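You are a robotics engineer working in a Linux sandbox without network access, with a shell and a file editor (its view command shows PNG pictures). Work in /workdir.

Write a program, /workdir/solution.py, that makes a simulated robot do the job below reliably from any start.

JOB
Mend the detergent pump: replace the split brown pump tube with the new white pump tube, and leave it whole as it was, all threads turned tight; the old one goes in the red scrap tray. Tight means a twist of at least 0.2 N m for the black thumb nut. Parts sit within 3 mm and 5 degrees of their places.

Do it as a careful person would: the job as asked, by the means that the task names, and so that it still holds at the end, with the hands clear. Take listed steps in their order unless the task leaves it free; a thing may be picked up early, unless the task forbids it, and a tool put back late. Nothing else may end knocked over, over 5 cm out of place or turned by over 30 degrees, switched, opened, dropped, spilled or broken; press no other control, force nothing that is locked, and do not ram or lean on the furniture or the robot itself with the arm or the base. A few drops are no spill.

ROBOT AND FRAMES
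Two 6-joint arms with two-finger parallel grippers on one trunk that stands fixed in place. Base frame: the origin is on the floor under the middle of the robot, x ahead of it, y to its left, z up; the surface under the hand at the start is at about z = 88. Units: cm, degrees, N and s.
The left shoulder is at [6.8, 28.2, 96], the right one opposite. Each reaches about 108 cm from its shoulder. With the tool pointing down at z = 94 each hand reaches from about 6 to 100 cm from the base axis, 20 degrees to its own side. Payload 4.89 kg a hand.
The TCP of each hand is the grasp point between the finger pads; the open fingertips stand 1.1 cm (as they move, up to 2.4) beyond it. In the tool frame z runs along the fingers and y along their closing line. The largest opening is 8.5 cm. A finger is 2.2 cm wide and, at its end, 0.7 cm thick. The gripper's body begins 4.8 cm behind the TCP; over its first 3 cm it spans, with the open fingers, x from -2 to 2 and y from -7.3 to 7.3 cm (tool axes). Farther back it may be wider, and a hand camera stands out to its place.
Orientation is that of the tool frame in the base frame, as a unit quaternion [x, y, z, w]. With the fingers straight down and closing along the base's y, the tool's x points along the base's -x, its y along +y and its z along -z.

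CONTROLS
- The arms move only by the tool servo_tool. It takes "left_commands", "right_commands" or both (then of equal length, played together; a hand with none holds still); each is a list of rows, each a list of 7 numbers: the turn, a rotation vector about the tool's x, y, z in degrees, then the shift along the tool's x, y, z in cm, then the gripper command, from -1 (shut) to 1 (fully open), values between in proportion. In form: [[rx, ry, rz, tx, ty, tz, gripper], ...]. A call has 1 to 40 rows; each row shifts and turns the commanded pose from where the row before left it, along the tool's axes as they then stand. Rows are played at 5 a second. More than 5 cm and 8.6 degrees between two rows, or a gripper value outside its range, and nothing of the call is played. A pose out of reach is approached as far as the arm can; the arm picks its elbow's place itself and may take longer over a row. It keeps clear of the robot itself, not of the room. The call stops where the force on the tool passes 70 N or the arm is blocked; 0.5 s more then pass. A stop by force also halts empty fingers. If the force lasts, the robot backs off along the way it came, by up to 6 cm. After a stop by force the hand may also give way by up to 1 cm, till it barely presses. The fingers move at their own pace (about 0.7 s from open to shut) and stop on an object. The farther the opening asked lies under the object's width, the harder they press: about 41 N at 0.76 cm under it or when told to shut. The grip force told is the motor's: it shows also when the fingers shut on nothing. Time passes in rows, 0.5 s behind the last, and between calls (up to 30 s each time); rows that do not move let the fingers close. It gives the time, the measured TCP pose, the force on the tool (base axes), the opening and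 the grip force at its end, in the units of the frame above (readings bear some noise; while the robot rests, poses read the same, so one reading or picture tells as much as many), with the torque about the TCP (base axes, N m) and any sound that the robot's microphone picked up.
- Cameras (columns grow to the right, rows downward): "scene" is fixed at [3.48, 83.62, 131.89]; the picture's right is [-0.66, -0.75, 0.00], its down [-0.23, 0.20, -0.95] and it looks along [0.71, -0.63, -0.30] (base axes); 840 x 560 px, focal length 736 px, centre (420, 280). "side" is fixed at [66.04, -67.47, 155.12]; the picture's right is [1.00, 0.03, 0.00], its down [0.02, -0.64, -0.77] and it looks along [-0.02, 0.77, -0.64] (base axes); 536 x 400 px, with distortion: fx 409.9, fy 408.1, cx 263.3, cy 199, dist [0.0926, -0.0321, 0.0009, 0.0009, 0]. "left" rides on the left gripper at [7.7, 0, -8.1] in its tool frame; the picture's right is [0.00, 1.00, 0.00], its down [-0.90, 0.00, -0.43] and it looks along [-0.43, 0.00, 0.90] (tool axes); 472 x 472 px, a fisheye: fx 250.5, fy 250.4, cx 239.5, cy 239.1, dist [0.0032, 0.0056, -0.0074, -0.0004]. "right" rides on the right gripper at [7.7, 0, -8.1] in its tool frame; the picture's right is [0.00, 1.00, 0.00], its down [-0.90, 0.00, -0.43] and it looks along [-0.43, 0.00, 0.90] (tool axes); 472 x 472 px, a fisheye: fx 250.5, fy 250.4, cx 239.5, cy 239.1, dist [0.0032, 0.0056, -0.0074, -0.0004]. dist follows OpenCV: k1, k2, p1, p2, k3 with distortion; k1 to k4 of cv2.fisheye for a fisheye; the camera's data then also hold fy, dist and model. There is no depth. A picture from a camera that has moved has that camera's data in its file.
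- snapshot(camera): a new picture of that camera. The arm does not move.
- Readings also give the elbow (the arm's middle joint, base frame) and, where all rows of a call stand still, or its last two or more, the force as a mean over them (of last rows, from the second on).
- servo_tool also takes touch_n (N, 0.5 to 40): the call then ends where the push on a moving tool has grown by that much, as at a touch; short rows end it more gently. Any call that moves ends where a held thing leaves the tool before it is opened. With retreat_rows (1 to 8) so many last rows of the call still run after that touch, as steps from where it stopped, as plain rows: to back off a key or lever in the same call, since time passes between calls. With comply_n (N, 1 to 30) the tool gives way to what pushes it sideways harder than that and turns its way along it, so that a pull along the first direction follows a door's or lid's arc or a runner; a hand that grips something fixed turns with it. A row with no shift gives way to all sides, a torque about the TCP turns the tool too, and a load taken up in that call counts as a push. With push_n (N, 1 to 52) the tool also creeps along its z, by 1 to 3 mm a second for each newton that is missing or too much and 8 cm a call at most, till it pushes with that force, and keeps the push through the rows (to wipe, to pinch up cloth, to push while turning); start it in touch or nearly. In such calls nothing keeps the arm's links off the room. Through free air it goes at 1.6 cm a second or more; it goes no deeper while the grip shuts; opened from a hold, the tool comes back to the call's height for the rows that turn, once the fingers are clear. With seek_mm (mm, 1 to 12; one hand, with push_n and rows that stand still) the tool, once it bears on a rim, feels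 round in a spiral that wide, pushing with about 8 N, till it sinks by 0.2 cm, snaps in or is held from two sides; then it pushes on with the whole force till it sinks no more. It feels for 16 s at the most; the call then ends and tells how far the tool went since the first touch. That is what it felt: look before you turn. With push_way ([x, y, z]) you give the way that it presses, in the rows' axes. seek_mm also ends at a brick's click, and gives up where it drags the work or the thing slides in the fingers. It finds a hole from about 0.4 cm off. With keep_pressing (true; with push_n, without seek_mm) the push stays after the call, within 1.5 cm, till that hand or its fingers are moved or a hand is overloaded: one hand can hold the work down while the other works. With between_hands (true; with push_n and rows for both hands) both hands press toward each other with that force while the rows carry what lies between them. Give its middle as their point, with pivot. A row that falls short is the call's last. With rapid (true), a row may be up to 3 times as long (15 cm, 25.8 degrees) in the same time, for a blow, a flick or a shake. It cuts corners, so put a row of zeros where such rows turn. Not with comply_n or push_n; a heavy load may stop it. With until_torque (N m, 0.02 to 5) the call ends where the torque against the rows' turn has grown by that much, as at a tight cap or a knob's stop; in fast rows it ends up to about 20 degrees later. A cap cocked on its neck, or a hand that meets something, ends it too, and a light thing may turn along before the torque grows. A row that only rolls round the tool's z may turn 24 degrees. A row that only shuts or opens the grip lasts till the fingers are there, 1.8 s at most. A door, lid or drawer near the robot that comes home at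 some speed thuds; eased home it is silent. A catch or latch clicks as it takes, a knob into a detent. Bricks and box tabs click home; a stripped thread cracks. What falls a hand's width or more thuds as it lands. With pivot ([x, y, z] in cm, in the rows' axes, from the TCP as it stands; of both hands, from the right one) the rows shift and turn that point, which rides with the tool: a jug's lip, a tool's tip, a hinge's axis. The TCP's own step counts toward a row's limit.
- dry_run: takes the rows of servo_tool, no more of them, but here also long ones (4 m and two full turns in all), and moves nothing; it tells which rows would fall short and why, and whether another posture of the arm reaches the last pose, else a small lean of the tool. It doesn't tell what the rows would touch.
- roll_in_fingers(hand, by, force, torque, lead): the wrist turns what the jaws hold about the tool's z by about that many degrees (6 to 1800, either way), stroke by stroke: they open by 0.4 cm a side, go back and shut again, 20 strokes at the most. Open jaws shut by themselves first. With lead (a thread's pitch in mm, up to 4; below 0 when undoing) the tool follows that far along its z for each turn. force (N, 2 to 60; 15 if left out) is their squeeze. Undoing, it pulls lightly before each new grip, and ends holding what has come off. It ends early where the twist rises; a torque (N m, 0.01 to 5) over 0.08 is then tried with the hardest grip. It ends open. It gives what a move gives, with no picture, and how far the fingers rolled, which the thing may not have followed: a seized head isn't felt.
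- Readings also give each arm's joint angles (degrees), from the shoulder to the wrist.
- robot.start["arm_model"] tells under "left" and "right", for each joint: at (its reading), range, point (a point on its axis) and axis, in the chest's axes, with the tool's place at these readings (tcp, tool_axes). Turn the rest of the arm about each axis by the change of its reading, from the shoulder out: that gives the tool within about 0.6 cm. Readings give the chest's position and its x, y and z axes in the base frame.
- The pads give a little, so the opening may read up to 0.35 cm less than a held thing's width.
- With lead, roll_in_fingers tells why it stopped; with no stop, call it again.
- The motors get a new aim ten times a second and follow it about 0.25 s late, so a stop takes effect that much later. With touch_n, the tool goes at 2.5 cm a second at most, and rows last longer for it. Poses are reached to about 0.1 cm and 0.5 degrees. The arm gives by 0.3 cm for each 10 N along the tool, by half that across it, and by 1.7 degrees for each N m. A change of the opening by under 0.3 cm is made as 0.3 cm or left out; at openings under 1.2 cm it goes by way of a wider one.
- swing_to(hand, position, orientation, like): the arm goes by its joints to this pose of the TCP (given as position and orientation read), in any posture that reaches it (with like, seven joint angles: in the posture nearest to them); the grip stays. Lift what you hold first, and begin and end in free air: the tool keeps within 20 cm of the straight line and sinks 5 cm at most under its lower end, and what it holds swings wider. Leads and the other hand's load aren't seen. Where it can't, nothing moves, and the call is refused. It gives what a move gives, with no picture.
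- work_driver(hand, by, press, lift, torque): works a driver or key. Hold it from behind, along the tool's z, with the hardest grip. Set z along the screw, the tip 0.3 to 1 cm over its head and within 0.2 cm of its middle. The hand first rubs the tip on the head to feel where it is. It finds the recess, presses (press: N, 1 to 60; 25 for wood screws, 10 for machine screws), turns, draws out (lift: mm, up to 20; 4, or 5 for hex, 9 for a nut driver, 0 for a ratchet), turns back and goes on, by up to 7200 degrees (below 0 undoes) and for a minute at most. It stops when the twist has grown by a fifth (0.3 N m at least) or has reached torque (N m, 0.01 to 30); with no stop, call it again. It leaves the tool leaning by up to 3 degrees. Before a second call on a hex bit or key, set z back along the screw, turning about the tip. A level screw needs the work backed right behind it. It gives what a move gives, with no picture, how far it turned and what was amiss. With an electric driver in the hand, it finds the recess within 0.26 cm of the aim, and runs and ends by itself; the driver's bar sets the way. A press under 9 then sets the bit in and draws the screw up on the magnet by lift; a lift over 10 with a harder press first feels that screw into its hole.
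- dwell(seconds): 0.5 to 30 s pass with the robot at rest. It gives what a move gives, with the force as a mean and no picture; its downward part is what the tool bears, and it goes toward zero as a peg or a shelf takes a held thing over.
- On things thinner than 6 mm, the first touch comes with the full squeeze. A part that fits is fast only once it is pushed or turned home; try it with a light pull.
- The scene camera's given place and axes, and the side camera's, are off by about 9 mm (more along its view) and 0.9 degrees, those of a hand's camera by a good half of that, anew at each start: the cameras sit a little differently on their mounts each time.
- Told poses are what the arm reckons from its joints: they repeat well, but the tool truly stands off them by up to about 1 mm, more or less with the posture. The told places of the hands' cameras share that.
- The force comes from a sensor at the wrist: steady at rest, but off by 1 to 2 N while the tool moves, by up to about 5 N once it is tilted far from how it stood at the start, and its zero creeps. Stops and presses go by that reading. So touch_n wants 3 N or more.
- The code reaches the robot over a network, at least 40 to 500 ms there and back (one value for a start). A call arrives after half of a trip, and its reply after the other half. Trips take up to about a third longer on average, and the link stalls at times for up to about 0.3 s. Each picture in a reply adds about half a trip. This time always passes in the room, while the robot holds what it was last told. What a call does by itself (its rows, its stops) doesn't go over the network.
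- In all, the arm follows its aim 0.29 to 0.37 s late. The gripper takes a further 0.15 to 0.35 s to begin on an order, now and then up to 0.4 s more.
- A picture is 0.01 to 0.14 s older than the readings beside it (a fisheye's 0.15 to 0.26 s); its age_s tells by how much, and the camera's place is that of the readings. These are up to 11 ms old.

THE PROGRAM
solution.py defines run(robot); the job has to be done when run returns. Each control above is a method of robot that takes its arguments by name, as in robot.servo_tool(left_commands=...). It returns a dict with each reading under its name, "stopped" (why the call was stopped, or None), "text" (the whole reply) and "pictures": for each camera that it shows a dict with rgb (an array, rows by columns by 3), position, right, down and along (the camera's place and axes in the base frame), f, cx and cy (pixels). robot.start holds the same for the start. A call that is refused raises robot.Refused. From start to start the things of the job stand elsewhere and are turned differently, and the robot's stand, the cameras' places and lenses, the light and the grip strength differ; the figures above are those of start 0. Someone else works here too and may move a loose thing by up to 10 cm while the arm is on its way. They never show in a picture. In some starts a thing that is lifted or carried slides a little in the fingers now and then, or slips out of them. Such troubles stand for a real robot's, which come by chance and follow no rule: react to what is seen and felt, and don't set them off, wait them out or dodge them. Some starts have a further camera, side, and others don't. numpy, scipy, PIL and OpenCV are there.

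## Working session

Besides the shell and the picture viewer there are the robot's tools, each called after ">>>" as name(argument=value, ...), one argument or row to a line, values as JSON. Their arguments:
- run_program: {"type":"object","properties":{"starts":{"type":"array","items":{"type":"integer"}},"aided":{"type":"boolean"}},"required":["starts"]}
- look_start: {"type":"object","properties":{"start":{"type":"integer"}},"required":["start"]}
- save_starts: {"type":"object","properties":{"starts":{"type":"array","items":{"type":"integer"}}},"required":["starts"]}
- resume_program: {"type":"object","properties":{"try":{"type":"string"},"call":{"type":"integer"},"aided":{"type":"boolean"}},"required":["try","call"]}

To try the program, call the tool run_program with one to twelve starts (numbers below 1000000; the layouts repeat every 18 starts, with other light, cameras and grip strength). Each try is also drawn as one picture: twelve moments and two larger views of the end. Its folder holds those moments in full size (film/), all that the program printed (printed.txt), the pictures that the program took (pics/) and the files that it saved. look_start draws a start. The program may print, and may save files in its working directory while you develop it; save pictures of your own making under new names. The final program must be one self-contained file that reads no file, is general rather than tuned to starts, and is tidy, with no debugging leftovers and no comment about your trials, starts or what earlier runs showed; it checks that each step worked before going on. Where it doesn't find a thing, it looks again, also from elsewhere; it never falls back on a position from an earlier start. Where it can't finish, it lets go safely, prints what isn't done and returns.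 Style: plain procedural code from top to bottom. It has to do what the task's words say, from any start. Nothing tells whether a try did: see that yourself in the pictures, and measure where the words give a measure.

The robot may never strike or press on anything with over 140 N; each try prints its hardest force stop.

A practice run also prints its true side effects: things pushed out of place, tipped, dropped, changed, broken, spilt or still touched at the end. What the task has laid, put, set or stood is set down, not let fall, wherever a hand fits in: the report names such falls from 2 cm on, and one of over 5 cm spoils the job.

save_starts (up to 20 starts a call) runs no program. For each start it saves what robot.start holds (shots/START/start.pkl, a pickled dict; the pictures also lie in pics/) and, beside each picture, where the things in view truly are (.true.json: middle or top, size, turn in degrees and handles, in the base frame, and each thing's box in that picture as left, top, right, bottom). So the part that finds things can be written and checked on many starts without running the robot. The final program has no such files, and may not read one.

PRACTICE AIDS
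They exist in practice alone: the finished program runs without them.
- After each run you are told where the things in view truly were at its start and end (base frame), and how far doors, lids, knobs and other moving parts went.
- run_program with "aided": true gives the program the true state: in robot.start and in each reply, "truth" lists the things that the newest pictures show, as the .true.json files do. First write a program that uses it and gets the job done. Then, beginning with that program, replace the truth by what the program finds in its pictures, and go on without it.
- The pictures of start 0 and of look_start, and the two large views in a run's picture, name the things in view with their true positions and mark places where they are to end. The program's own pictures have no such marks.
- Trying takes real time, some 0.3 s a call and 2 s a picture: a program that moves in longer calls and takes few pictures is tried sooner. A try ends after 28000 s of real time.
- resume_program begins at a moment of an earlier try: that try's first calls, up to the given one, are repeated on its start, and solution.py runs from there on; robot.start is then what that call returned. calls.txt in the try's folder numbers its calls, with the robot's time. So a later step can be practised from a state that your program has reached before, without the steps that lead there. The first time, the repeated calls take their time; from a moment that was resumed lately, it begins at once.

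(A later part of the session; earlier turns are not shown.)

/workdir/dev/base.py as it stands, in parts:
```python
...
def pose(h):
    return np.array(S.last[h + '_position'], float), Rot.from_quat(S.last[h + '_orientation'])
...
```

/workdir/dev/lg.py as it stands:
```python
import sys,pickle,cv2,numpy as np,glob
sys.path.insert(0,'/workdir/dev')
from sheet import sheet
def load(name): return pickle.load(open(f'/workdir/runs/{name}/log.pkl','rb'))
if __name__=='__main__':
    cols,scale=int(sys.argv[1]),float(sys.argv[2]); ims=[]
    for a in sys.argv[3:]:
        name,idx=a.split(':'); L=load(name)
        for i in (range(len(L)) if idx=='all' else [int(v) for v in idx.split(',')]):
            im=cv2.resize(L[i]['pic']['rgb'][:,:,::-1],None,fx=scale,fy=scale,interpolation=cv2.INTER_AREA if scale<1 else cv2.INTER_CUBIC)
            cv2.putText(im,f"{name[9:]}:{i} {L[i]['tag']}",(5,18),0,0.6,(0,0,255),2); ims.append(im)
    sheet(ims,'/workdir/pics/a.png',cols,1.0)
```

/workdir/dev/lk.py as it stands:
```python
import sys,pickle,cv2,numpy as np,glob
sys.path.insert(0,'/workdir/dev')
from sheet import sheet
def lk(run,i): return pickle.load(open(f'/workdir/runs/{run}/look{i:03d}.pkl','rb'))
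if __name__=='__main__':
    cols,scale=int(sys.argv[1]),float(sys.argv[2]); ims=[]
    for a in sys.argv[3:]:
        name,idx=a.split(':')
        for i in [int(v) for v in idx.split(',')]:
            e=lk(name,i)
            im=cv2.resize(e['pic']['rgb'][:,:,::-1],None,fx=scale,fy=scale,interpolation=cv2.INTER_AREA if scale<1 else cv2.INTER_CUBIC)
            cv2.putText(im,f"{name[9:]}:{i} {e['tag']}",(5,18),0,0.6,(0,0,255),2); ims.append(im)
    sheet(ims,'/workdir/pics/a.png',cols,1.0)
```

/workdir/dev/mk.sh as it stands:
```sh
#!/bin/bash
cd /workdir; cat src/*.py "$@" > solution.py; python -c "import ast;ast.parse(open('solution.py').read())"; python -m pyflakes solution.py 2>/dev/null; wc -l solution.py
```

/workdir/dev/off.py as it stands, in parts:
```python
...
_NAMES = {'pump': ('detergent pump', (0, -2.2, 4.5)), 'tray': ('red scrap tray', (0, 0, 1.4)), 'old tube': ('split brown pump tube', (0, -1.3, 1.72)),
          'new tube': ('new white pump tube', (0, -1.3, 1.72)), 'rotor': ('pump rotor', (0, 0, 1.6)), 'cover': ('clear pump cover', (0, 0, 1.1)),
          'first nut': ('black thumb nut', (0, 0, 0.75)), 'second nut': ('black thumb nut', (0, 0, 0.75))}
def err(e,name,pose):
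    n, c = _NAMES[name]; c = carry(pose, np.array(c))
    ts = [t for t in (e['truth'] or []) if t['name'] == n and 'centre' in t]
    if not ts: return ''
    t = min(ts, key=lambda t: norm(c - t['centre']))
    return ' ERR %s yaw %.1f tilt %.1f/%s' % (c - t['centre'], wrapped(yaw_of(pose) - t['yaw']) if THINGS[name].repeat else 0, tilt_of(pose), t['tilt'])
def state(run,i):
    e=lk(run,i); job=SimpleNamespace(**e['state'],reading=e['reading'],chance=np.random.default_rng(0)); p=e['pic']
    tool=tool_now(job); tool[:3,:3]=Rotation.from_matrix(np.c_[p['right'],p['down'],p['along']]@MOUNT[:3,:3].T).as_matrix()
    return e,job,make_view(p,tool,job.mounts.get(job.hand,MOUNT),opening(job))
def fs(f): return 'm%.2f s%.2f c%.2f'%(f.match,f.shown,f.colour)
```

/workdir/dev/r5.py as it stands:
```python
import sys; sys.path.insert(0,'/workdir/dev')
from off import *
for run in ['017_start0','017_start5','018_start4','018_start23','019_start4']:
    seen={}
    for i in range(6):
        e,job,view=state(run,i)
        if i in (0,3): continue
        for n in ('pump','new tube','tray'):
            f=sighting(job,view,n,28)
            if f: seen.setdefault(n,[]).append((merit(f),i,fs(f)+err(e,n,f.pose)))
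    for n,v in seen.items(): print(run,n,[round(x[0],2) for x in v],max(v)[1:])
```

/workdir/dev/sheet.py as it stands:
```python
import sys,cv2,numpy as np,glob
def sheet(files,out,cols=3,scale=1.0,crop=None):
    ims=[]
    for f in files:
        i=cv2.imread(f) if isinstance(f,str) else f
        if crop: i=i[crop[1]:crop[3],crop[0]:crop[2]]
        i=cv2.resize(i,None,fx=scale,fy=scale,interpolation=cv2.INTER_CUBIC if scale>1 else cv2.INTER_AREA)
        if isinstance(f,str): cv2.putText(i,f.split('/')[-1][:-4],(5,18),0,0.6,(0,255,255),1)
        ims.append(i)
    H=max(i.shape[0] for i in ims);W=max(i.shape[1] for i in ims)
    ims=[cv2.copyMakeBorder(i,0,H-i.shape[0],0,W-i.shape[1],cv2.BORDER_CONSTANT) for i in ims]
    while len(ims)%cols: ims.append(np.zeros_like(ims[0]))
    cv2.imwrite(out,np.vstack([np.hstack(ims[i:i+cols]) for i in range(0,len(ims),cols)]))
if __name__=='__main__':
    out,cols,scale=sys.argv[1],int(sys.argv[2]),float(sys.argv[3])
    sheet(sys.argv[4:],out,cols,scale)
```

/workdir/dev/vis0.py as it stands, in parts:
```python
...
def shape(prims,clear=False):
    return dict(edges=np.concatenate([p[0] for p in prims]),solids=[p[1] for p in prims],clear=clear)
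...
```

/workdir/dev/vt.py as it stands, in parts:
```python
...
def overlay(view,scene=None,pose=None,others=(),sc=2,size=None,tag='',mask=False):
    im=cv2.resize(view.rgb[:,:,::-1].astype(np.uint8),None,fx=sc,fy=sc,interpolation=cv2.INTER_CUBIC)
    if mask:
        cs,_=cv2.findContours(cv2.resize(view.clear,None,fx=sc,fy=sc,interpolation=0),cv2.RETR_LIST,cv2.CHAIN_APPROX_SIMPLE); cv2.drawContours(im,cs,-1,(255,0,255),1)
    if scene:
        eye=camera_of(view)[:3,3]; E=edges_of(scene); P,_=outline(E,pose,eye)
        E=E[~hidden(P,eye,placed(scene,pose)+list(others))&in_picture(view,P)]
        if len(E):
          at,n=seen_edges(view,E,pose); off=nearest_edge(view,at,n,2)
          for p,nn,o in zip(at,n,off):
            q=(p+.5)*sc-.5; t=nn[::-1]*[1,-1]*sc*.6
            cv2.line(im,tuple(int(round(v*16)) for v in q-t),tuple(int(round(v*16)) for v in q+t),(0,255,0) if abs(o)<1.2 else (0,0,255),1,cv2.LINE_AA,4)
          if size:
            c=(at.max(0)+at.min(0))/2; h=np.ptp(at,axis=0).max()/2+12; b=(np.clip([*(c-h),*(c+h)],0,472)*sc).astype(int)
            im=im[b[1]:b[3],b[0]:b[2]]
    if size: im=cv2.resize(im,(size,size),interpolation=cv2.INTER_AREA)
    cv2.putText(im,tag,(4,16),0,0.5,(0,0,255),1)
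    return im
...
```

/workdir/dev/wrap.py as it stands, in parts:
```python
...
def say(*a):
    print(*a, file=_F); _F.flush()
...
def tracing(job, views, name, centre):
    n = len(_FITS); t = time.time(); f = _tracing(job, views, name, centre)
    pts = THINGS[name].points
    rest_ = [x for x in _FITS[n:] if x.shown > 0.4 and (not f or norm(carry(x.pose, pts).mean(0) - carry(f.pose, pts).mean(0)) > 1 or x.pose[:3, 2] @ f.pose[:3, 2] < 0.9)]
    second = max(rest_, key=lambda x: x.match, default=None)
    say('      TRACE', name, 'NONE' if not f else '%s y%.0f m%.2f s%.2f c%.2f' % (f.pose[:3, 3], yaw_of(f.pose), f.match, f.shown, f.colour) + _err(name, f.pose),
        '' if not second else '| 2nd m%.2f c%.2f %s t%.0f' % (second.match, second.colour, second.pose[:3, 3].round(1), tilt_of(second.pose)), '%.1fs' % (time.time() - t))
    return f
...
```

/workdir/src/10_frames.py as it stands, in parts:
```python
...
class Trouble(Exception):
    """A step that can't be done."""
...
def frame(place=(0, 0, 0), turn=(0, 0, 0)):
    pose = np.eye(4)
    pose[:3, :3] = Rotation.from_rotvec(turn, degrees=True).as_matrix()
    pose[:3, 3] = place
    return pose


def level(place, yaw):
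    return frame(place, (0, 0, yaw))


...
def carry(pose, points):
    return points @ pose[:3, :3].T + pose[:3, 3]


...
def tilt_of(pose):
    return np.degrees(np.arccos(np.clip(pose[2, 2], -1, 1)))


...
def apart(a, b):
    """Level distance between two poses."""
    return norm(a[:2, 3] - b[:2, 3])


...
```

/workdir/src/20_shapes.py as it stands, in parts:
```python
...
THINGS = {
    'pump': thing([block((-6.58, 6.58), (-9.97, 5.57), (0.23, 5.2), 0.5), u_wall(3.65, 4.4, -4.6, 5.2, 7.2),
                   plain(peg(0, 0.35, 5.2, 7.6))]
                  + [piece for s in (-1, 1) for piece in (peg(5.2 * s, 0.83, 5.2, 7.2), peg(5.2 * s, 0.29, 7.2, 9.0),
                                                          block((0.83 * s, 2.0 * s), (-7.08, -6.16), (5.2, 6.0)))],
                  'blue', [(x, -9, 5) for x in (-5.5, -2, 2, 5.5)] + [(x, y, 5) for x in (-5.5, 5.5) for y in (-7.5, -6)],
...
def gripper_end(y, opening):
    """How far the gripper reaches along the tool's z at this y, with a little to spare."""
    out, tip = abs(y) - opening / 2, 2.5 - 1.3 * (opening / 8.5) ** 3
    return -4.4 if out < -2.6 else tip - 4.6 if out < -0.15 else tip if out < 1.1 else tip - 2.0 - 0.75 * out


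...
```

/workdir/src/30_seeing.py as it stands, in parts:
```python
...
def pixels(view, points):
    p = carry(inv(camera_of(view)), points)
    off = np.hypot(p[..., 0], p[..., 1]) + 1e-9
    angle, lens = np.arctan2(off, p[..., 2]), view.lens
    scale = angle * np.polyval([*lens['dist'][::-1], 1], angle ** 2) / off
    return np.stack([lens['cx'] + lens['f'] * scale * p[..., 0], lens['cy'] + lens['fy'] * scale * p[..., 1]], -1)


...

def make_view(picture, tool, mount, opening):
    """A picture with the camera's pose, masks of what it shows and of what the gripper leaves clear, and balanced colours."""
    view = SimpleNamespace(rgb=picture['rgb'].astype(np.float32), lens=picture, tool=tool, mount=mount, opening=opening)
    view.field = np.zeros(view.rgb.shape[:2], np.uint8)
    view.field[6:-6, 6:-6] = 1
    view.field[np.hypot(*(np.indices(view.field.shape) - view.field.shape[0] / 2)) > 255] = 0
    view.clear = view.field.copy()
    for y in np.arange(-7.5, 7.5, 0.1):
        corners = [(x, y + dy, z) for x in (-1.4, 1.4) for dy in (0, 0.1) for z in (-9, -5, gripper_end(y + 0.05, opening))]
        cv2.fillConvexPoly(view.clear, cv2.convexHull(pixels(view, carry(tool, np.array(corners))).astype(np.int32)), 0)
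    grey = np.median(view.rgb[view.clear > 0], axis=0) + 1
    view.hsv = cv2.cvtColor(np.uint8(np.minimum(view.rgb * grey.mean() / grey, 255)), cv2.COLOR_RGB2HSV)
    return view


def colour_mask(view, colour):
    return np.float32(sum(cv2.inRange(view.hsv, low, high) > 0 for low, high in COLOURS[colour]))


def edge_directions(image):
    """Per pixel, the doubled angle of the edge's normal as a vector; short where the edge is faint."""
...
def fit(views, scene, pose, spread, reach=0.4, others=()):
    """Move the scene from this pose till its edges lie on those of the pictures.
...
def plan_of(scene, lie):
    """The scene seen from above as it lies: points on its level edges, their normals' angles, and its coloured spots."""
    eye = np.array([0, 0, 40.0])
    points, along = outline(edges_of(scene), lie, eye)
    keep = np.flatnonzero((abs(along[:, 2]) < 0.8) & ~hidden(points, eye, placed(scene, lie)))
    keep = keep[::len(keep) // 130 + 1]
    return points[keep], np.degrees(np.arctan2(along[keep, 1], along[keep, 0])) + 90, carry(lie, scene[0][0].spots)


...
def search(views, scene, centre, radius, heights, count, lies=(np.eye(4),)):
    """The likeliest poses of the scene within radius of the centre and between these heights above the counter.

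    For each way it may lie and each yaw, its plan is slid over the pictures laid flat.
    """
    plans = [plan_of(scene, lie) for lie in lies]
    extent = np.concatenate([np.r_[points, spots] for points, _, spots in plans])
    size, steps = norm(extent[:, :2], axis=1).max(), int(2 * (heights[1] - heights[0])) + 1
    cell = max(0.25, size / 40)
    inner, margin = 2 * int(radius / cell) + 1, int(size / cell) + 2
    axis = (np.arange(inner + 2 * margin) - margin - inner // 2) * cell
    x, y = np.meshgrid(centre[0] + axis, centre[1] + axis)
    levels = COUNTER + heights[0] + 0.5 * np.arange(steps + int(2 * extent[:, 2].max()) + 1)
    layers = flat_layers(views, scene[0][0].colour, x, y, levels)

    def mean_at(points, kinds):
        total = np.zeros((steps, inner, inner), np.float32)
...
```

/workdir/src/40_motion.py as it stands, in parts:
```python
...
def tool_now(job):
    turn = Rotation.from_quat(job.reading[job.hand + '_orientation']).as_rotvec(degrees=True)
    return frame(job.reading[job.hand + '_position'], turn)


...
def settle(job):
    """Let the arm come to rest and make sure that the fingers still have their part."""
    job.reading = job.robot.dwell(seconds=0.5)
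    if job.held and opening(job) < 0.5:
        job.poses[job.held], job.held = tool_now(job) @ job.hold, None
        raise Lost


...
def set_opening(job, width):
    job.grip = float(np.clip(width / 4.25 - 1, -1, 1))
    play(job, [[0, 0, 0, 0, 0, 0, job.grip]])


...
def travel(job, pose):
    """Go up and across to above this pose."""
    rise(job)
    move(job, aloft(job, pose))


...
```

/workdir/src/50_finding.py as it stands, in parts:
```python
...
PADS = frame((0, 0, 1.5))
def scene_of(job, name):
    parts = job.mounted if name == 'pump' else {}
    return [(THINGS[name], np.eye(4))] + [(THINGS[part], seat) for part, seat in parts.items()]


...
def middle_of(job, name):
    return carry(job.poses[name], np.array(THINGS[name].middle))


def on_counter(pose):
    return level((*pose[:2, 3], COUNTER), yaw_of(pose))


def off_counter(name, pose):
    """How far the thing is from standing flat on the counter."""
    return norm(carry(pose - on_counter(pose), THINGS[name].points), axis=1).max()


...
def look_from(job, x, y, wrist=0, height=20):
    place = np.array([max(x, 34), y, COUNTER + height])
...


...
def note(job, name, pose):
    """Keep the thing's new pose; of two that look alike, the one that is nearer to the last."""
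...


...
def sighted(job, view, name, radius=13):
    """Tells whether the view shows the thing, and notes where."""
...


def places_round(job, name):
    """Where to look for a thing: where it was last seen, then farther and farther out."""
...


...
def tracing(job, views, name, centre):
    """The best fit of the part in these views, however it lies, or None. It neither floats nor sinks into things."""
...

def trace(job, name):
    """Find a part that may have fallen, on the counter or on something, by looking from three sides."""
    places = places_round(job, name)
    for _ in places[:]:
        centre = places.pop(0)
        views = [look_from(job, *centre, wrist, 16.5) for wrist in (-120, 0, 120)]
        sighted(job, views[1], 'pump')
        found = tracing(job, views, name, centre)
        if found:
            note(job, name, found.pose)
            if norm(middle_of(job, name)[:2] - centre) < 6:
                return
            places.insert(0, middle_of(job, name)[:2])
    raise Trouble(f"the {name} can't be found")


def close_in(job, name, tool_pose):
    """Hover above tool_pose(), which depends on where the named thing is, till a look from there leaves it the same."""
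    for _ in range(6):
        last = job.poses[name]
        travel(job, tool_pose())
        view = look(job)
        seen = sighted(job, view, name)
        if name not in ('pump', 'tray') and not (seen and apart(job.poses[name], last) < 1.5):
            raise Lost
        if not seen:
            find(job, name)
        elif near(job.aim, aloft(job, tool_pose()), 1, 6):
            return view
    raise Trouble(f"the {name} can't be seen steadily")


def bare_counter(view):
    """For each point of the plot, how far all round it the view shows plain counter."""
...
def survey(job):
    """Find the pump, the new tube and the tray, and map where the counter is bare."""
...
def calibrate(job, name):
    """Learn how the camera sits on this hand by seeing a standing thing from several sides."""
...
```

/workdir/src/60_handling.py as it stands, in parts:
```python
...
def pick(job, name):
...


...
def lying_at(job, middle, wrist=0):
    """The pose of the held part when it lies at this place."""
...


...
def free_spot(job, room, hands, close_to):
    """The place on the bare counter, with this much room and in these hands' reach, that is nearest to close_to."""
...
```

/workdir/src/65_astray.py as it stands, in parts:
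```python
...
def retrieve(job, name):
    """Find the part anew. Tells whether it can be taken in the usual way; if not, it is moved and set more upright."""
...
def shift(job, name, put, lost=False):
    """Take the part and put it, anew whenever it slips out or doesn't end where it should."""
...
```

```bash
cd /workdir; cat > dev/r8.py <<'EOF'
import sys; sys.path.insert(0,'/workdir/dev')
from off import *
from off import _NAMES
import vt
def errv(e,name,pose):
    n, c = _NAMES[name]; c = carry(pose, np.array(c))
    ts = [t for t in (e['truth'] or []) if t['name'] == n and 'centre' in t]
    if not ts: return None
    t = min(ts, key=lambda t: norm(c - t['centre'])); return c-t['centre']
R={}
for run in sys.argv[1:]:
    for f in sorted(glob.glob(f'/workdir/runs/{run}/look*.pkl'))[11:58]:
        e,job,view=state(run,int(f[-7:-4]))
        if job.hand not in job.mounts: continue
        rgb=view.rgb.copy()
        for g in (1,2,3):
            m=rgb.mean(2,keepdims=True); view.rgb=m+g*(rgb-m)
            if job.held:
                pads=view.tool@PADS; f=fit([view],[(THINGS[job.held],inv(PADS)@job.hold)],pads,(0.05,0.05,0.5,1.5,4,1))
                d=errv(e,job.held,f.pose@inv(PADS)@job.hold)
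                if d is not None: R.setdefault(('held '+job.held.split()[-1],g),[]).append((f.match,*d))
            for n in job.poses:
                if norm(middle_of(job,n)[:2]-view.tool[:2,3])>8: continue
                oth=[(THINGS[job.held], view.tool @ job.hold)] if job.held not in (None,'cover') else []
                p=job.poses[n] if off_counter(n,job.poses[n])>.3 else on_counter(job.poses[n])
                d=errv(e,n,p)
                if d is None or norm(d)>.5: continue
                f=fit([view],scene_of(job,n),p,(0.5,0.5,0.03,0.1,0.1,3),0.5,oth)
                if f.shown>.6: R.setdefault((n.split()[-1] if 'nut' in n else n,g),[]).append((f.match,*errv(e,n,f.pose)))
                bad=fit([view],scene_of(job,n),level((1.7,2.3,0),0)@p@level((0,0,0),35),(0.5,0.5,0.03,0.1,0.1,3),0.5,oth)
                if bad.shown>.6 and apart(bad.pose,p)>1: R.setdefault(('~false '+n.split()[-1],g),[]).append((bad.match,0,0,0))
for k in sorted(R):
    v=np.array(R[k]); print(k,len(v),'match',np.percentile(v[:,0],[0,10,50,100]),'' if k[0][0]=='~' else 'rms xy %.3f z %.3f'%(np.sqrt((v[:,1:3]**2).sum(1).mean()),np.sqrt((v[:,3]**2).mean())))
EOF
time python dev/r8.py 020_start0 020_start1 019_start4 018_start23 017_start5
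```

```text
('cover', 1) 17 match [0.34 0.39 0.59 0.83] rms xy 0.079 z 0.013
('cover', 2) 17 match [0.69 0.77 0.86 0.91] rms xy 0.069 z 0.016
('cover', 3) 17 match [0.84 0.87 0.9  0.96] rms xy 0.067 z 0.015
('held cover', 1) 8 match [0.69 0.69 0.74 0.81] rms xy 0.068 z 0.048
('held cover', 2) 8 match [0.75 0.77 0.8  0.84] rms xy 0.065 z 0.046
('held cover', 3) 8 match [0.79 0.79 0.82 0.85] rms xy 0.066 z 0.048
('held nut', 1) 15 match [0.71 0.71 0.78 0.89] rms xy 0.070 z 0.051
('held nut', 2) 15 match [0.71 0.71 0.78 0.9 ] rms xy 0.071 z 0.052
('held nut', 3) 15 match [0.71 0.73 0.78 0.89] rms xy 0.070 z 0.052
('held rotor', 1) 7 match [0.8  0.8  0.82 0.86] rms xy 0.088 z 0.097
('held rotor', 2) 7 match [0.77 0.77 0.81 0.87] rms xy 0.088 z 0.099
('held rotor', 3) 7 match [0.78 0.78 0.81 0.84] rms xy 0.090 z 0.103
('held tube', 1) 9 match [0.83 0.84 0.9  0.96] rms xy 0.096 z 0.075
('held tube', 2) 9 match [0.86 0.86 0.92 0.96] rms xy 0.093 z 0.072
('held tube', 3) 9 match [0.86 0.87 0.92 0.96] rms xy 0.091 z 0.075
('new tube', 1) 7 match [0.84 0.85 0.88 0.9 ] rms xy 0.074 z 0.038
('new tube', 2) 7 match [0.85 0.86 0.89 0.91] rms xy 0.074 z 0.037
('new tube', 3) 7 match [0.85 0.86 0.89 0.92] rms xy 0.074 z 0.037
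('nut', 1) 67 match [0.84 0.89 0.95 1.  ] rms xy 0.064 z 0.046
('nut', 2) 67 match [0.84 0.91 0.95 1.  ] rms xy 0.064 z 0.046
('nut', 3) 67 match [0.85 0.91 0.95 1.  ] rms xy 0.064 z 0.046
('old tube', 1) 11 match [0.67 0.87 0.89 0.97] rms xy 0.094 z 0.036
('old tube', 2) 11 match [0.74 0.88 0.93 0.98] rms xy 0.090 z 0.035
('old tube', 3) 11 match [0.81 0.86 0.89 0.98] rms xy 0.091 z 0.038
('pump', 1) 40 match [0.56 0.75 0.84 0.93] rms xy 0.078 z 0.027
('pump', 2) 40 match [0.63 0.73 0.85 0.92] rms xy 0.077 z 0.030
('pump', 3) 40 match [0.67 0.74 0.84 0.92] rms xy 0.077 z 0.031
('rotor', 1) 10 match [0.85 0.88 0.94 0.95] rms xy 0.066 z 0.004
('rotor', 2) 10 match [0.88 0.9  0.93 0.94] rms xy 0.067 z 0.005
('rotor', 3) 10 match [0.89 0.9  0.92 0.94] rms xy 0.068 z 0.006
('tray', 1) 2 match [0.87 0.87 0.89 0.91] rms xy 0.069 z 0.063
('tray', 2) 2 match [0.89 0.89 0.91 0.94] rms xy 0.064 z 0.085
('tray', 3) 2 match [0.89 0.9  0.92 0.94] rms xy 0.062 z 0.090
('~false cover', 1) 17 match [0.01 0.01 0.05 0.07] 
('~false cover', 2) 17 match [0.01 0.03 0.05 0.07] 
('~false cover', 3) 17 match [0.01 0.02 0.05 0.08] 
('~false nut', 1) 67 match [0.04 0.05 0.1  0.23] 
('~false nut', 2) 67 match [0.04 0.05 0.12 0.27] 
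('~false nut', 3) 67 match [0.04 0.07 0.12 0.25] 
('~false pump', 1) 40 match [0.04 0.07 0.1  0.17] 
('~false pump', 2) 40 match [0.05 0.07 0.1  0.18] 
('~false pump', 3) 40 match [0.05 0.08 0.11 0.17] 
('~false rotor', 1) 10 match [0.01 0.02 0.07 0.27] 
('~false rotor', 2) 10 match [0.02 0.02 0.07 0.22] 
('~false rotor', 3) 10 match [0.03 0.06 0.1  0.17] 
('~false tray', 1) 2 match [0.07 0.08 0.09 0.11] 
('~false tray', 2) 2 match [0.09 0.09 0.09 0.1 ] 
('~false tray', 3) 2 match [0.08 0.08 0.11 0.15] 
('~false tube', 1) 18 match [0.02 0.04 0.1  0.17] 
('~false tube', 2) 18 match [0.01 0.03 0.07 0.16] 
('~false tube', 3) 18 match [0.03 0.04 0.09 0.16] 
real	1m37.689s
user	1m31.445s
sys	0m5.613s
```

```bash
cd /workdir; python - <<'EOF'
def sub(f, a, b):
    s=open(f).read(); assert s.count(a)>=1, (f,a); open(f,'w').write(s.replace(a,b))
f='src/30_seeing.py'
s=open(f).read(); a=s.index("def make_view"); b=s.index("def colour_mask")
s=s[:a]+'''def make_view(picture, tool, mount, opening):
    """A picture with the camera's pose and with masks of the lens's field and of what the gripper leaves clear.

    Its rgb has the tints trebled, so that the clear cover has edges; its hsv is balanced on the counter's grey.
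    """
    rgb = np.float32(picture['rgb'])
    view = SimpleNamespace(rgb=3 * rgb - 2 * rgb.mean(2, keepdims=True), lens=picture, tool=tool, mount=mount, opening=opening)
    view.field = np.zeros(rgb.shape[:2], np.uint8)
    view.field[6:-6, 6:-6] = 1
    view.field[np.hypot(*(np.indices(view.field.shape) - view.field.shape[0] / 2)) > 255] = 0
    view.clear = view.field.copy()
    for y in np.arange(-7.5, 7.5, 0.1):
        corners = [(x, y + dy, z) for x in (-1.4, 1.4) for dy in (0, 0.1) for z in (-9, -5, gripper_end(y + 0.05, opening))]
        cv2.fillConvexPoly(view.clear, cv2.convexHull(pixels(view, carry(tool, np.array(corners))).astype(np.int32)), 0)
    grey = np.median(rgb[view.clear > 0], axis=0) + 1
    view.hsv = cv2.cvtColor(np.uint8(np.minimum(rgb * grey.mean() / grey, 255)), cv2.COLOR_RGB2HSV)
    return view


'''+s[b:]
s=s.replace("len(keep) // 130 + 1","len(keep) // 100 + 1").replace("max(0.25, size / 40)","max(0.25, size / 25)")
open(f,'w').write(s)
f='src/50_finding.py'
s=open(f).read(); a=s.index("def trace("); b=s.index("def close_in")
s=s[:a]+'''def traced(job, name, centre):
    """Look at this place from three sides. Tells whether the part is there, and notes how it lies."""
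    views = [look_from(job, *centre, wrist, 16.5) for wrist in (-120, 0, 120)]
    sighted(job, views[1], 'pump')
    found = tracing(job, views, name, centre)
    if found:
        note(job, name, found.pose)
    return bool(found)


def trace(job, name):
    """Find a part that may have fallen, on the counter or on something."""
    for centre in places_round(job, name):
        if traced(job, name, centre):
            middle = middle_of(job, name)[:2]
            if norm(middle - centre) < 7 or traced(job, name, middle):
                return
    raise Trouble(f"the {name} can't be found")


'''+s[b:]
open(f,'w').write(s)
sub('dev/vt.py',"view.rgb[:,:,::-1].astype(np.uint8)","view.lens['rgb'][:,:,::-1].copy()")
sub('dev/wrap.py',"    pts = THINGS[name].points\n","    pts = THINGS[name].points; say('      TR', len(_LOG) - 3, name.replace(' ', '_'), *np.round(centre, 2))\n")
EOF
cat > dev/r9.py <<'EOF'
import sys; sys.path.insert(0,'/workdir/dev')
from off import *
import vt
G=vt.tracing.__globals__
def retrace(run,i,n,centre=None,show=False):
    S_=[state(run,k) for k in (i,i+1,i+2)]; e,job,_=S_[-1]; views=[s[2] for s in S_]
    for s in S_[:2]: e['truth']=(e['truth'] or [])+[t for t in s[0]['truth'] or []]
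    F=[]; of=G['fit']
    def fit2(*a,**k): F.append(of(*a,**k)); return F[-1]
    G['fit']=fit2; t=time.time()
    try: f=tracing(job,views,n,views[0].tool[:2,3] if centre is None else np.array(centre))
    finally: G['fit']=of
    pts=THINGS[n].points
    same=[bool(f) and norm(carry(x.pose, pts).mean(0) - carry(f.pose, pts).mean(0)) < .5 and x.pose[:3, 2] @ f.pose[:3, 2] > 0.97 and x.match>f.match-.1 for x in F]
    oth=max([x for x,s in zip(F,same) if not s and x.shown>.4 and not (f and norm(carry(x.pose, pts).mean(0) - carry(f.pose, pts).mean(0)) < 1 and x.pose[:3, 2] @ f.pose[:3, 2] > 0.9)],key=lambda x:x.match,default=None)
    print(run[4:],i,n,f and fs(f)+' z%.1f'%f.pose[2,3]+err(e,n,f.pose),'hits',np.flatnonzero(same)[:4],'| 2nd',oth and fs(oth)+' t%.0f'%tilt_of(oth.pose),'%.0fs'%(time.time()-t))
    return e,job,views,f,F
if __name__=='__main__':
    retrace('020_start1',20,'cover'); retrace('020_start0',35,'new tube'); retrace('019_start4',33,'old tube'); retrace('019_start4',12,'first nut'); retrace('019_start4',36,'old tube')
    ims=[]
    for run in ['020_start0','020_start1','017_start5','019_start4']:
        b=np.max([bare_counter(state(run,i)[2]) for i in range(6)],axis=0)
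        ims.append(cv2.applyColorMap(np.uint8(np.clip(b*20,0,255))[::-1,::-1].T.copy(),cv2.COLORMAP_JET))
    sheet(ims,'/workdir/pics/a.png',2,2.0)
EOF
python dev/r9.py | sed 's/  */ /g'; python dev/r5.py | sed 's/  */ /g; s/np.float64//g'
```

```text
start1 20 cover m0.94 s1.00 c1.00 z88.0 ERR [-0.03 -0.02 -0.03] yaw 0.4 tilt 0.3/0 hits [ 0 3 4 15] | 2nd m0.24 s0.94 c0.80 t55 20s
start0 35 new tube m0.81 s1.00 c1.00 z88.8 ERR [-0.14 -0.04 0.05] yaw -0.5 tilt 0.2/0 hits [0 1 2 3] | 2nd m0.48 s1.00 c0.94 t29 27s
start4 33 old tube m0.89 s1.00 c1.00 z88.0 ERR [-0.05 -0.09 0.03] yaw -0.2 tilt 0.6/0 hits [0 1 2 3] | 2nd m0.40 s1.00 c0.84 t23 26s
start4 12 first nut m0.91 s1.00 c0.47 z87.9 ERR [ 0.01 -0.07 -0.01] yaw 0.0 tilt 3.1/0 hits [2 3 4 9] | 2nd m0.37 s1.00 c0.45 t139 2s
start4 36 old tube m0.88 s1.00 c0.96 z88.0 ERR [-0.04 -0.1 0.04] yaw -0.3 tilt 0.3/0 hits [1 6 8 9] | 2nd m0.43 s1.00 c0.93 t8 29s
017_start0 tray [(0.73), (0.87), (0.62)] (2, 'm0.91 s0.88 c1.00 ERR [ 1.58 -0.61 -2.57] yaw -179.5 tilt 1.4/0')
017_start0 pump [(0.77), (0.76)] (4, 'm0.77 s1.00 c1.00 ERR [ 0.48 0.53 -0.64] yaw -0.3 tilt 0.7/0')
017_start0 new tube [(0.86), (0.76)] (4, 'm0.86 s1.00 c1.00 ERR [ 0.43 0.61 -0.17] yaw -1.4 tilt 1.0/0')
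017_start5 tray [(0.91), (0.94)] (2, 'm0.94 s1.00 c1.00 ERR [ 0.16 -0.97 -0.35] yaw 0.4 tilt 1.1/0')
017_start5 pump [(0.72), (0.86)] (5, 'm0.86 s1.00 c1.00 ERR [-0.63 -0.39 0.23] yaw 0.2 tilt 0.8/0')
017_start5 new tube [(0.87), (0.8)] (4, 'm0.87 s1.00 c1.00 ERR [-0.36 -0.54 0.24] yaw -0.4 tilt 0.5/0')
018_start4 pump [(0.41), (0.67), (0.73)] (5, 'm0.78 s0.80 c1.00 ERR [-0.5 0.05 0.02] yaw 0.1 tilt 0.5/0')
018_start4 tray [(0.76), (0.81)] (5, 'm0.88 s0.77 c1.00 ERR [-0.94 -0.72 -0.36] yaw 90.7 tilt 2.9/0')
018_start4 new tube [(0.88)] (4, 'm0.95 s0.78 c1.00 ERR [ 0.31 0.13 -0.63] yaw 2.0 tilt 5.3/8')
018_start23 tray [(0.77), (0.94)] (2, 'm0.94 s1.00 c1.00 ERR [ 0.02 -0.72 -0.04] yaw 0.4 tilt 0.9/0')
018_start23 pump [(0.71), (0.87)] (5, 'm0.87 s1.00 c1.00 ERR [-0.2 -0.19 -0.16] yaw 0.5 tilt 1.2/0')
018_start23 new tube [(0.88), (0.87)] (4, 'm0.88 s1.00 c1.00 ERR [-0.14 -0.19 -0.17] yaw -0.1 tilt 0.9/0')
019_start4 pump [(0.41), (0.68), (0.73)] (5, 'm0.78 s0.80 c1.00 ERR [-0.51 0.04 0. ] yaw 0.1 tilt 0.6/0')
019_start4 tray [(0.78), (0.82)] (5, 'm0.88 s0.77 c1.00 ERR [-0.95 -0.72 -0.35] yaw 90.7 tilt 2.8/0')
019_start4 new tube [(0.88)] (4, 'm0.94 s0.80 c1.00 ERR [ 0.27 0.07 -0.55] yaw 1.8 tilt 5.4/8')
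```

View /workdir/pics/a.png

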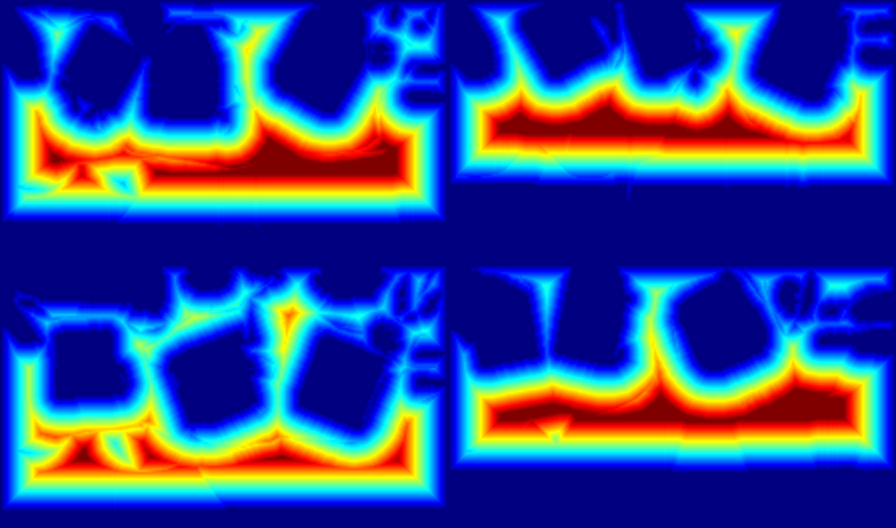

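```bash
cd /workdir; cat > dev/x2.py <<'EOF'


def _t(job,name):
    n=_NAMES[name][0]; return [(t['centre'],t['yaw'],t['tilt']) for t in _TRUTH[0] or [] if t['name']==n and 'centre' in t]
def _drop(job,name,mode,rng):
    for _ in range(3):
        try:
            if not job.held: pick(job,name)
            P=job.poses['pump']
            if mode=='counter':
                spot=free_spot(job,7,[job.hand],middle_of(job,'pump')); pitch=rng.uniform(35,60); rollx=rng.uniform(-25,25)
            else:
                xy={'pump':rng.uniform((-5,-7),(5,4)),'edge':(rng.uniform(-5,5),-10+rng.uniform(-1,1.5)),'side':(rng.choice([-1,1])*rng.uniform(5.5,7.5),rng.uniform(-8,2))}[mode]
                spot=carry(P,np.array([*xy,0.])); pitch=rng.uniform(-8,8); rollx=rng.uniform(-8,8)
            goal=lying_at(job,spot,rng.uniform(-60,60))@inv(job.hold)@frame(turn=(rollx,pitch,0))
            travel(job,goal); settle(job)
            job.poses[name],job.held=tool_now(job)@job.hold,None
            set_opening(job,8.5); job.robot.dwell(seconds=1.5)
            break
        except Lost:
            say('natural loss'); break
    say('DROPPED',name,mode)
    for k in range(7):
        try:
            if retrieve(job,name): say('RECOVERED',name,k,_t(job,name)); return True
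        except Lost: pass
    say('GAVE UP',name,_t(job,name)); return False
def mend(job):
    _J[0]=job; t0=time.time()
    survey(job); calibrate(job,'pump')
    seed=int(job.poses['pump'][0,3]*10); rng=np.random.default_rng(seed)
    job.to_do=[0]*50
    plan=PLANS[0] if job.poses['pump'][0,3]>SPLIT else PLANS[1]
    for name,modes in plan:
        ok=True
        for mode in modes:
            if time.time()-t0>LIMIT: return
            try: ok=_drop(job,name,mode,rng)
            except Trouble as e: say('TROUBLE',e); ok=False
            if not ok: break
        if ok and (name in job.mounted or norm(middle_of(job,name)-middle_of(job,'pump'))<15+THINGS[name].room): shift(job,name,park)
EOF
cat > dev/x2p.py <<'EOF'
LIMIT=1900; SPLIT=66
PLANS=[[('first nut',['counter','pump','edge','counter']),('second nut',[]),('cover',[]),('rotor',['counter','pump','side','pump','counter'])],
       [('first nut',[]),('second nut',[]),('cover',['pump','edge','side']),('rotor',[]),('old tube',['pump','edge','side','pump'])]]
EOF
dev/mk.sh dev/wrap.py dev/x2.py dev/x2p.py
```

```text
1346 solution.py
```

>>> run_program(
  starts=[0,23],
  aided=true,
)

```text
start 0: the program crashed; ended at 1167 s after 439 calls; force stops 0; side effects: dp nut1 on the floor; picture: runs/021_start0/film.png
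truly, at the start (base frame, cm): detergent pump middle [68.1, 15.8, 92.5], turned -89.0 degrees; new white pump tube middle [64.7, 39.8, 90.5], turned 101.0 degrees; pump rotor middle [70.3, 15.8, 94.8], turned -89.0 degrees; clear pump cover middle [70.3, 15.8, 96.3], turned -89.0 degrees; black thumb nut middle [70.2, 21.0, 96.3], turned -89.0 degrees; black thumb nut middle [70.4, 10.6, 96.3], turned -89.0 degrees; split brown pump tube middle [69.0, 15.8, 94.9], turned -89.0 degrees; red scrap tray top [72.9, -19.1, 88.4], turned -120.0 degrees; red scrap tray middle [72.9, -19.1, 89.4], turned -120.0 degrees; spoon drawer middle [49.6, -10.0, 73.7], slid to 0.0 (shut 0.0, open 36.8); spares board middle [71.7, 35.9, 88.4], turned -119.0 degrees
truly, at the end (base frame, cm): detergent pump middle [67.7, 15.8, 92.5], turned -89.0 degrees; new white pump tube middle [64.7, 39.8, 90.5], turned 101.0 degrees; pump rotor middle [68.5, 16.0, 94.1], turned 11.0 degrees; clear pump cover middle [49.1, 29.4, 89.1], turned 1.0 degrees; black thumb nut middle [50.0, 11.6, 88.7], turned 179.0 degrees; black thumb nut middle [20.6, 11.1, 0.7], turned 146.0 degrees; split brown pump tube middle [68.5, 15.6, 94.9], turned -89.0 degrees; red scrap tray top [72.9, -19.1, 88.4], turned -120.0 degrees; fork drawer middle [49.6, 39.3, 73.7], slid to 0.0 (shut 0.0, open 36.8); hardness meter middle [64.7, -52.3, 88.9], turned -93.0 degrees; hardness meter power button middle [64.3, -60.4, 90.2], slid to -0.0 (shut 0.0, open 0.4); test kit drawer middle [49.5, -59.2, 73.8], slid to 0.0 (shut 0.0, open 36.8); spares board middle [71.7, 35.9, 88.4], turned -119.0 degrees; probe thermometer middle [72.7, -52.3, 88.9], turned -86.0 degrees
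truly, parts that move: spoon drawer slides from 0 (shut) to 368 (open) mm: 0 at the start, 0 to 0 on the way, 0 at the end; fork drawer slides from 0 (shut) to 368 (open) mm: 0 at the start, 0 to 0 on the way, 0 at the end; hardness meter power button slides from 0 (shut) to 4 (open) mm: -0 at the start, -0 to -0 on the way, -0 at the end; probe thermometer power button slides from 0 (shut) to 4 (open) mm: -0 at the start, -0 to -0 on the way, -0 at the end; test kit drawer slides from 0 (shut) to 368 (open) mm: 0 at the start, 0 to 0 on the way, 0 at the end
Traceback (most recent call last):
  File "solution.py", line 1300, in run
    try: _run(_Robot(robot))
         ~~~~^^^^^^^^^^^^^^^
  File "solution.py", line 1206, in run
    print('Not done: ' + ', '.join(job.to_do) + '.' if job.to_do else 'The pump is mended.')
                         ~~~~~~~~~^^^^^^^^^^^
TypeError: sequence item 0: expected str instance, int found

start 23: the program crashed; ended at 1473 s after 505 calls; force stops 0; side effects: none; picture: runs/021_start23/film.png
truly, at the start (base frame, cm): detergent pump middle [60.2, 10.5, 92.5], turned -70.0 degrees; new white pump tube middle [62.1, 35.6, 90.5], turned 138.0 degrees; pump rotor middle [62.2, 11.3, 94.8], turned -70.0 degrees; clear pump cover middle [62.2, 11.3, 96.3], turned -70.0 degrees; black thumb nut middle [60.4, 16.1, 96.3], turned -70.0 degrees; black thumb nut middle [64.0, 6.4, 96.3], turned -70.0 degrees; split brown pump tube middle [61.0, 10.8, 94.9], turned -70.0 degrees; red scrap tray top [60.0, -22.5, 88.4], turned -112.0 degrees; red scrap tray middle [60.0, -22.5, 89.4], turned -112.0 degrees; spares board middle [64.8, 41.2, 88.4], turned -88.0 degrees; spoon drawer middle [44.6, -10.0, 73.7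], slid to 0.0 (shut 0.0, open 36.8); beaker middle [80.0, -41.0, 93.5], turned -90.0 degrees
truly, at the end (base frame, cm): detergent pump middle [60.2, 10.5, 92.5], turned -70.0 degrees; new white pump tube middle [62.1, 35.6, 90.5], turned 138.0 degrees; pump rotor middle [42.4, 18.0, 89.6], turned -15.0 degrees; clear pump cover middle [39.2, 47.7, 89.1], turned -89.0 degrees; black thumb nut middle [42.9, 3.2, 88.7], turned 169.0 degrees; black thumb nut middle [41.5, 10.5, 88.7], turned 177.0 degrees; split brown pump tube middle [35.1, -11.5, 89.7], turned 135.0 degrees; red scrap tray top [60.0, -22.5, 88.4], turned -112.0 degrees; hardness meter middle [59.7, -52.3, 88.9], turned -93.0 degrees; spares board middle [64.8, 41.2, 88.4], turned -88.0 degrees; fork drawer middle [44.6, 39.3, 73.7], slid to 0.0 (shut 0.0, open 36.8); red scrap tray middle [60.0, -22.5, 89.4], turned -112.0 degrees; test kit drawer middle [44.5, -59.2, 73.8], slid to 0.0 (shut 0.0, open 36.8); probe thermometer middle [67.7, -52.3, 88.9], turned -86.0 degrees; probe thermometer power button middle [68.2, -60.4, 90.2], slid to -0.0 (shut 0.0, open 0.4)
truly, parts that move: spoon drawer slides from 0 (shut) to 368 (open) mm: 0 at the start, 0 to 0 on the way, 0 at the end; fork drawer slides from 0 (shut) to 368 (open) mm: 0 at the start, 0 to 0 on the way, 0 at the end; hardness meter power button slides from 0 (shut) to 4 (open) mm: -0 at the start, -0 to -0 on the way, -0 at the end; probe thermometer power button slides from 0 (shut) to 4 (open) mm: -0 at the start, -0 to -0 on the way, -0 at the end; test kit drawer slides from 0 (shut) to 368 (open) mm: 0 at the start, 0 to 0 on the way, 0 at the end
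Traceback (most recent call last):
  File "solution.py", line 1300, in run
    try: _run(_Robot(robot))
         ~~~~^^^^^^^^^^^^^^^
  File "solution.py", line 1206, in run
    print('Not done: ' + ', '.join(job.to_do) + '.' if job.to_do else 'The pump is mended.')
                         ~~~~~~~~~^^^^^^^^^^^
TypeError: sequence item 0: expected str instance, int found
```

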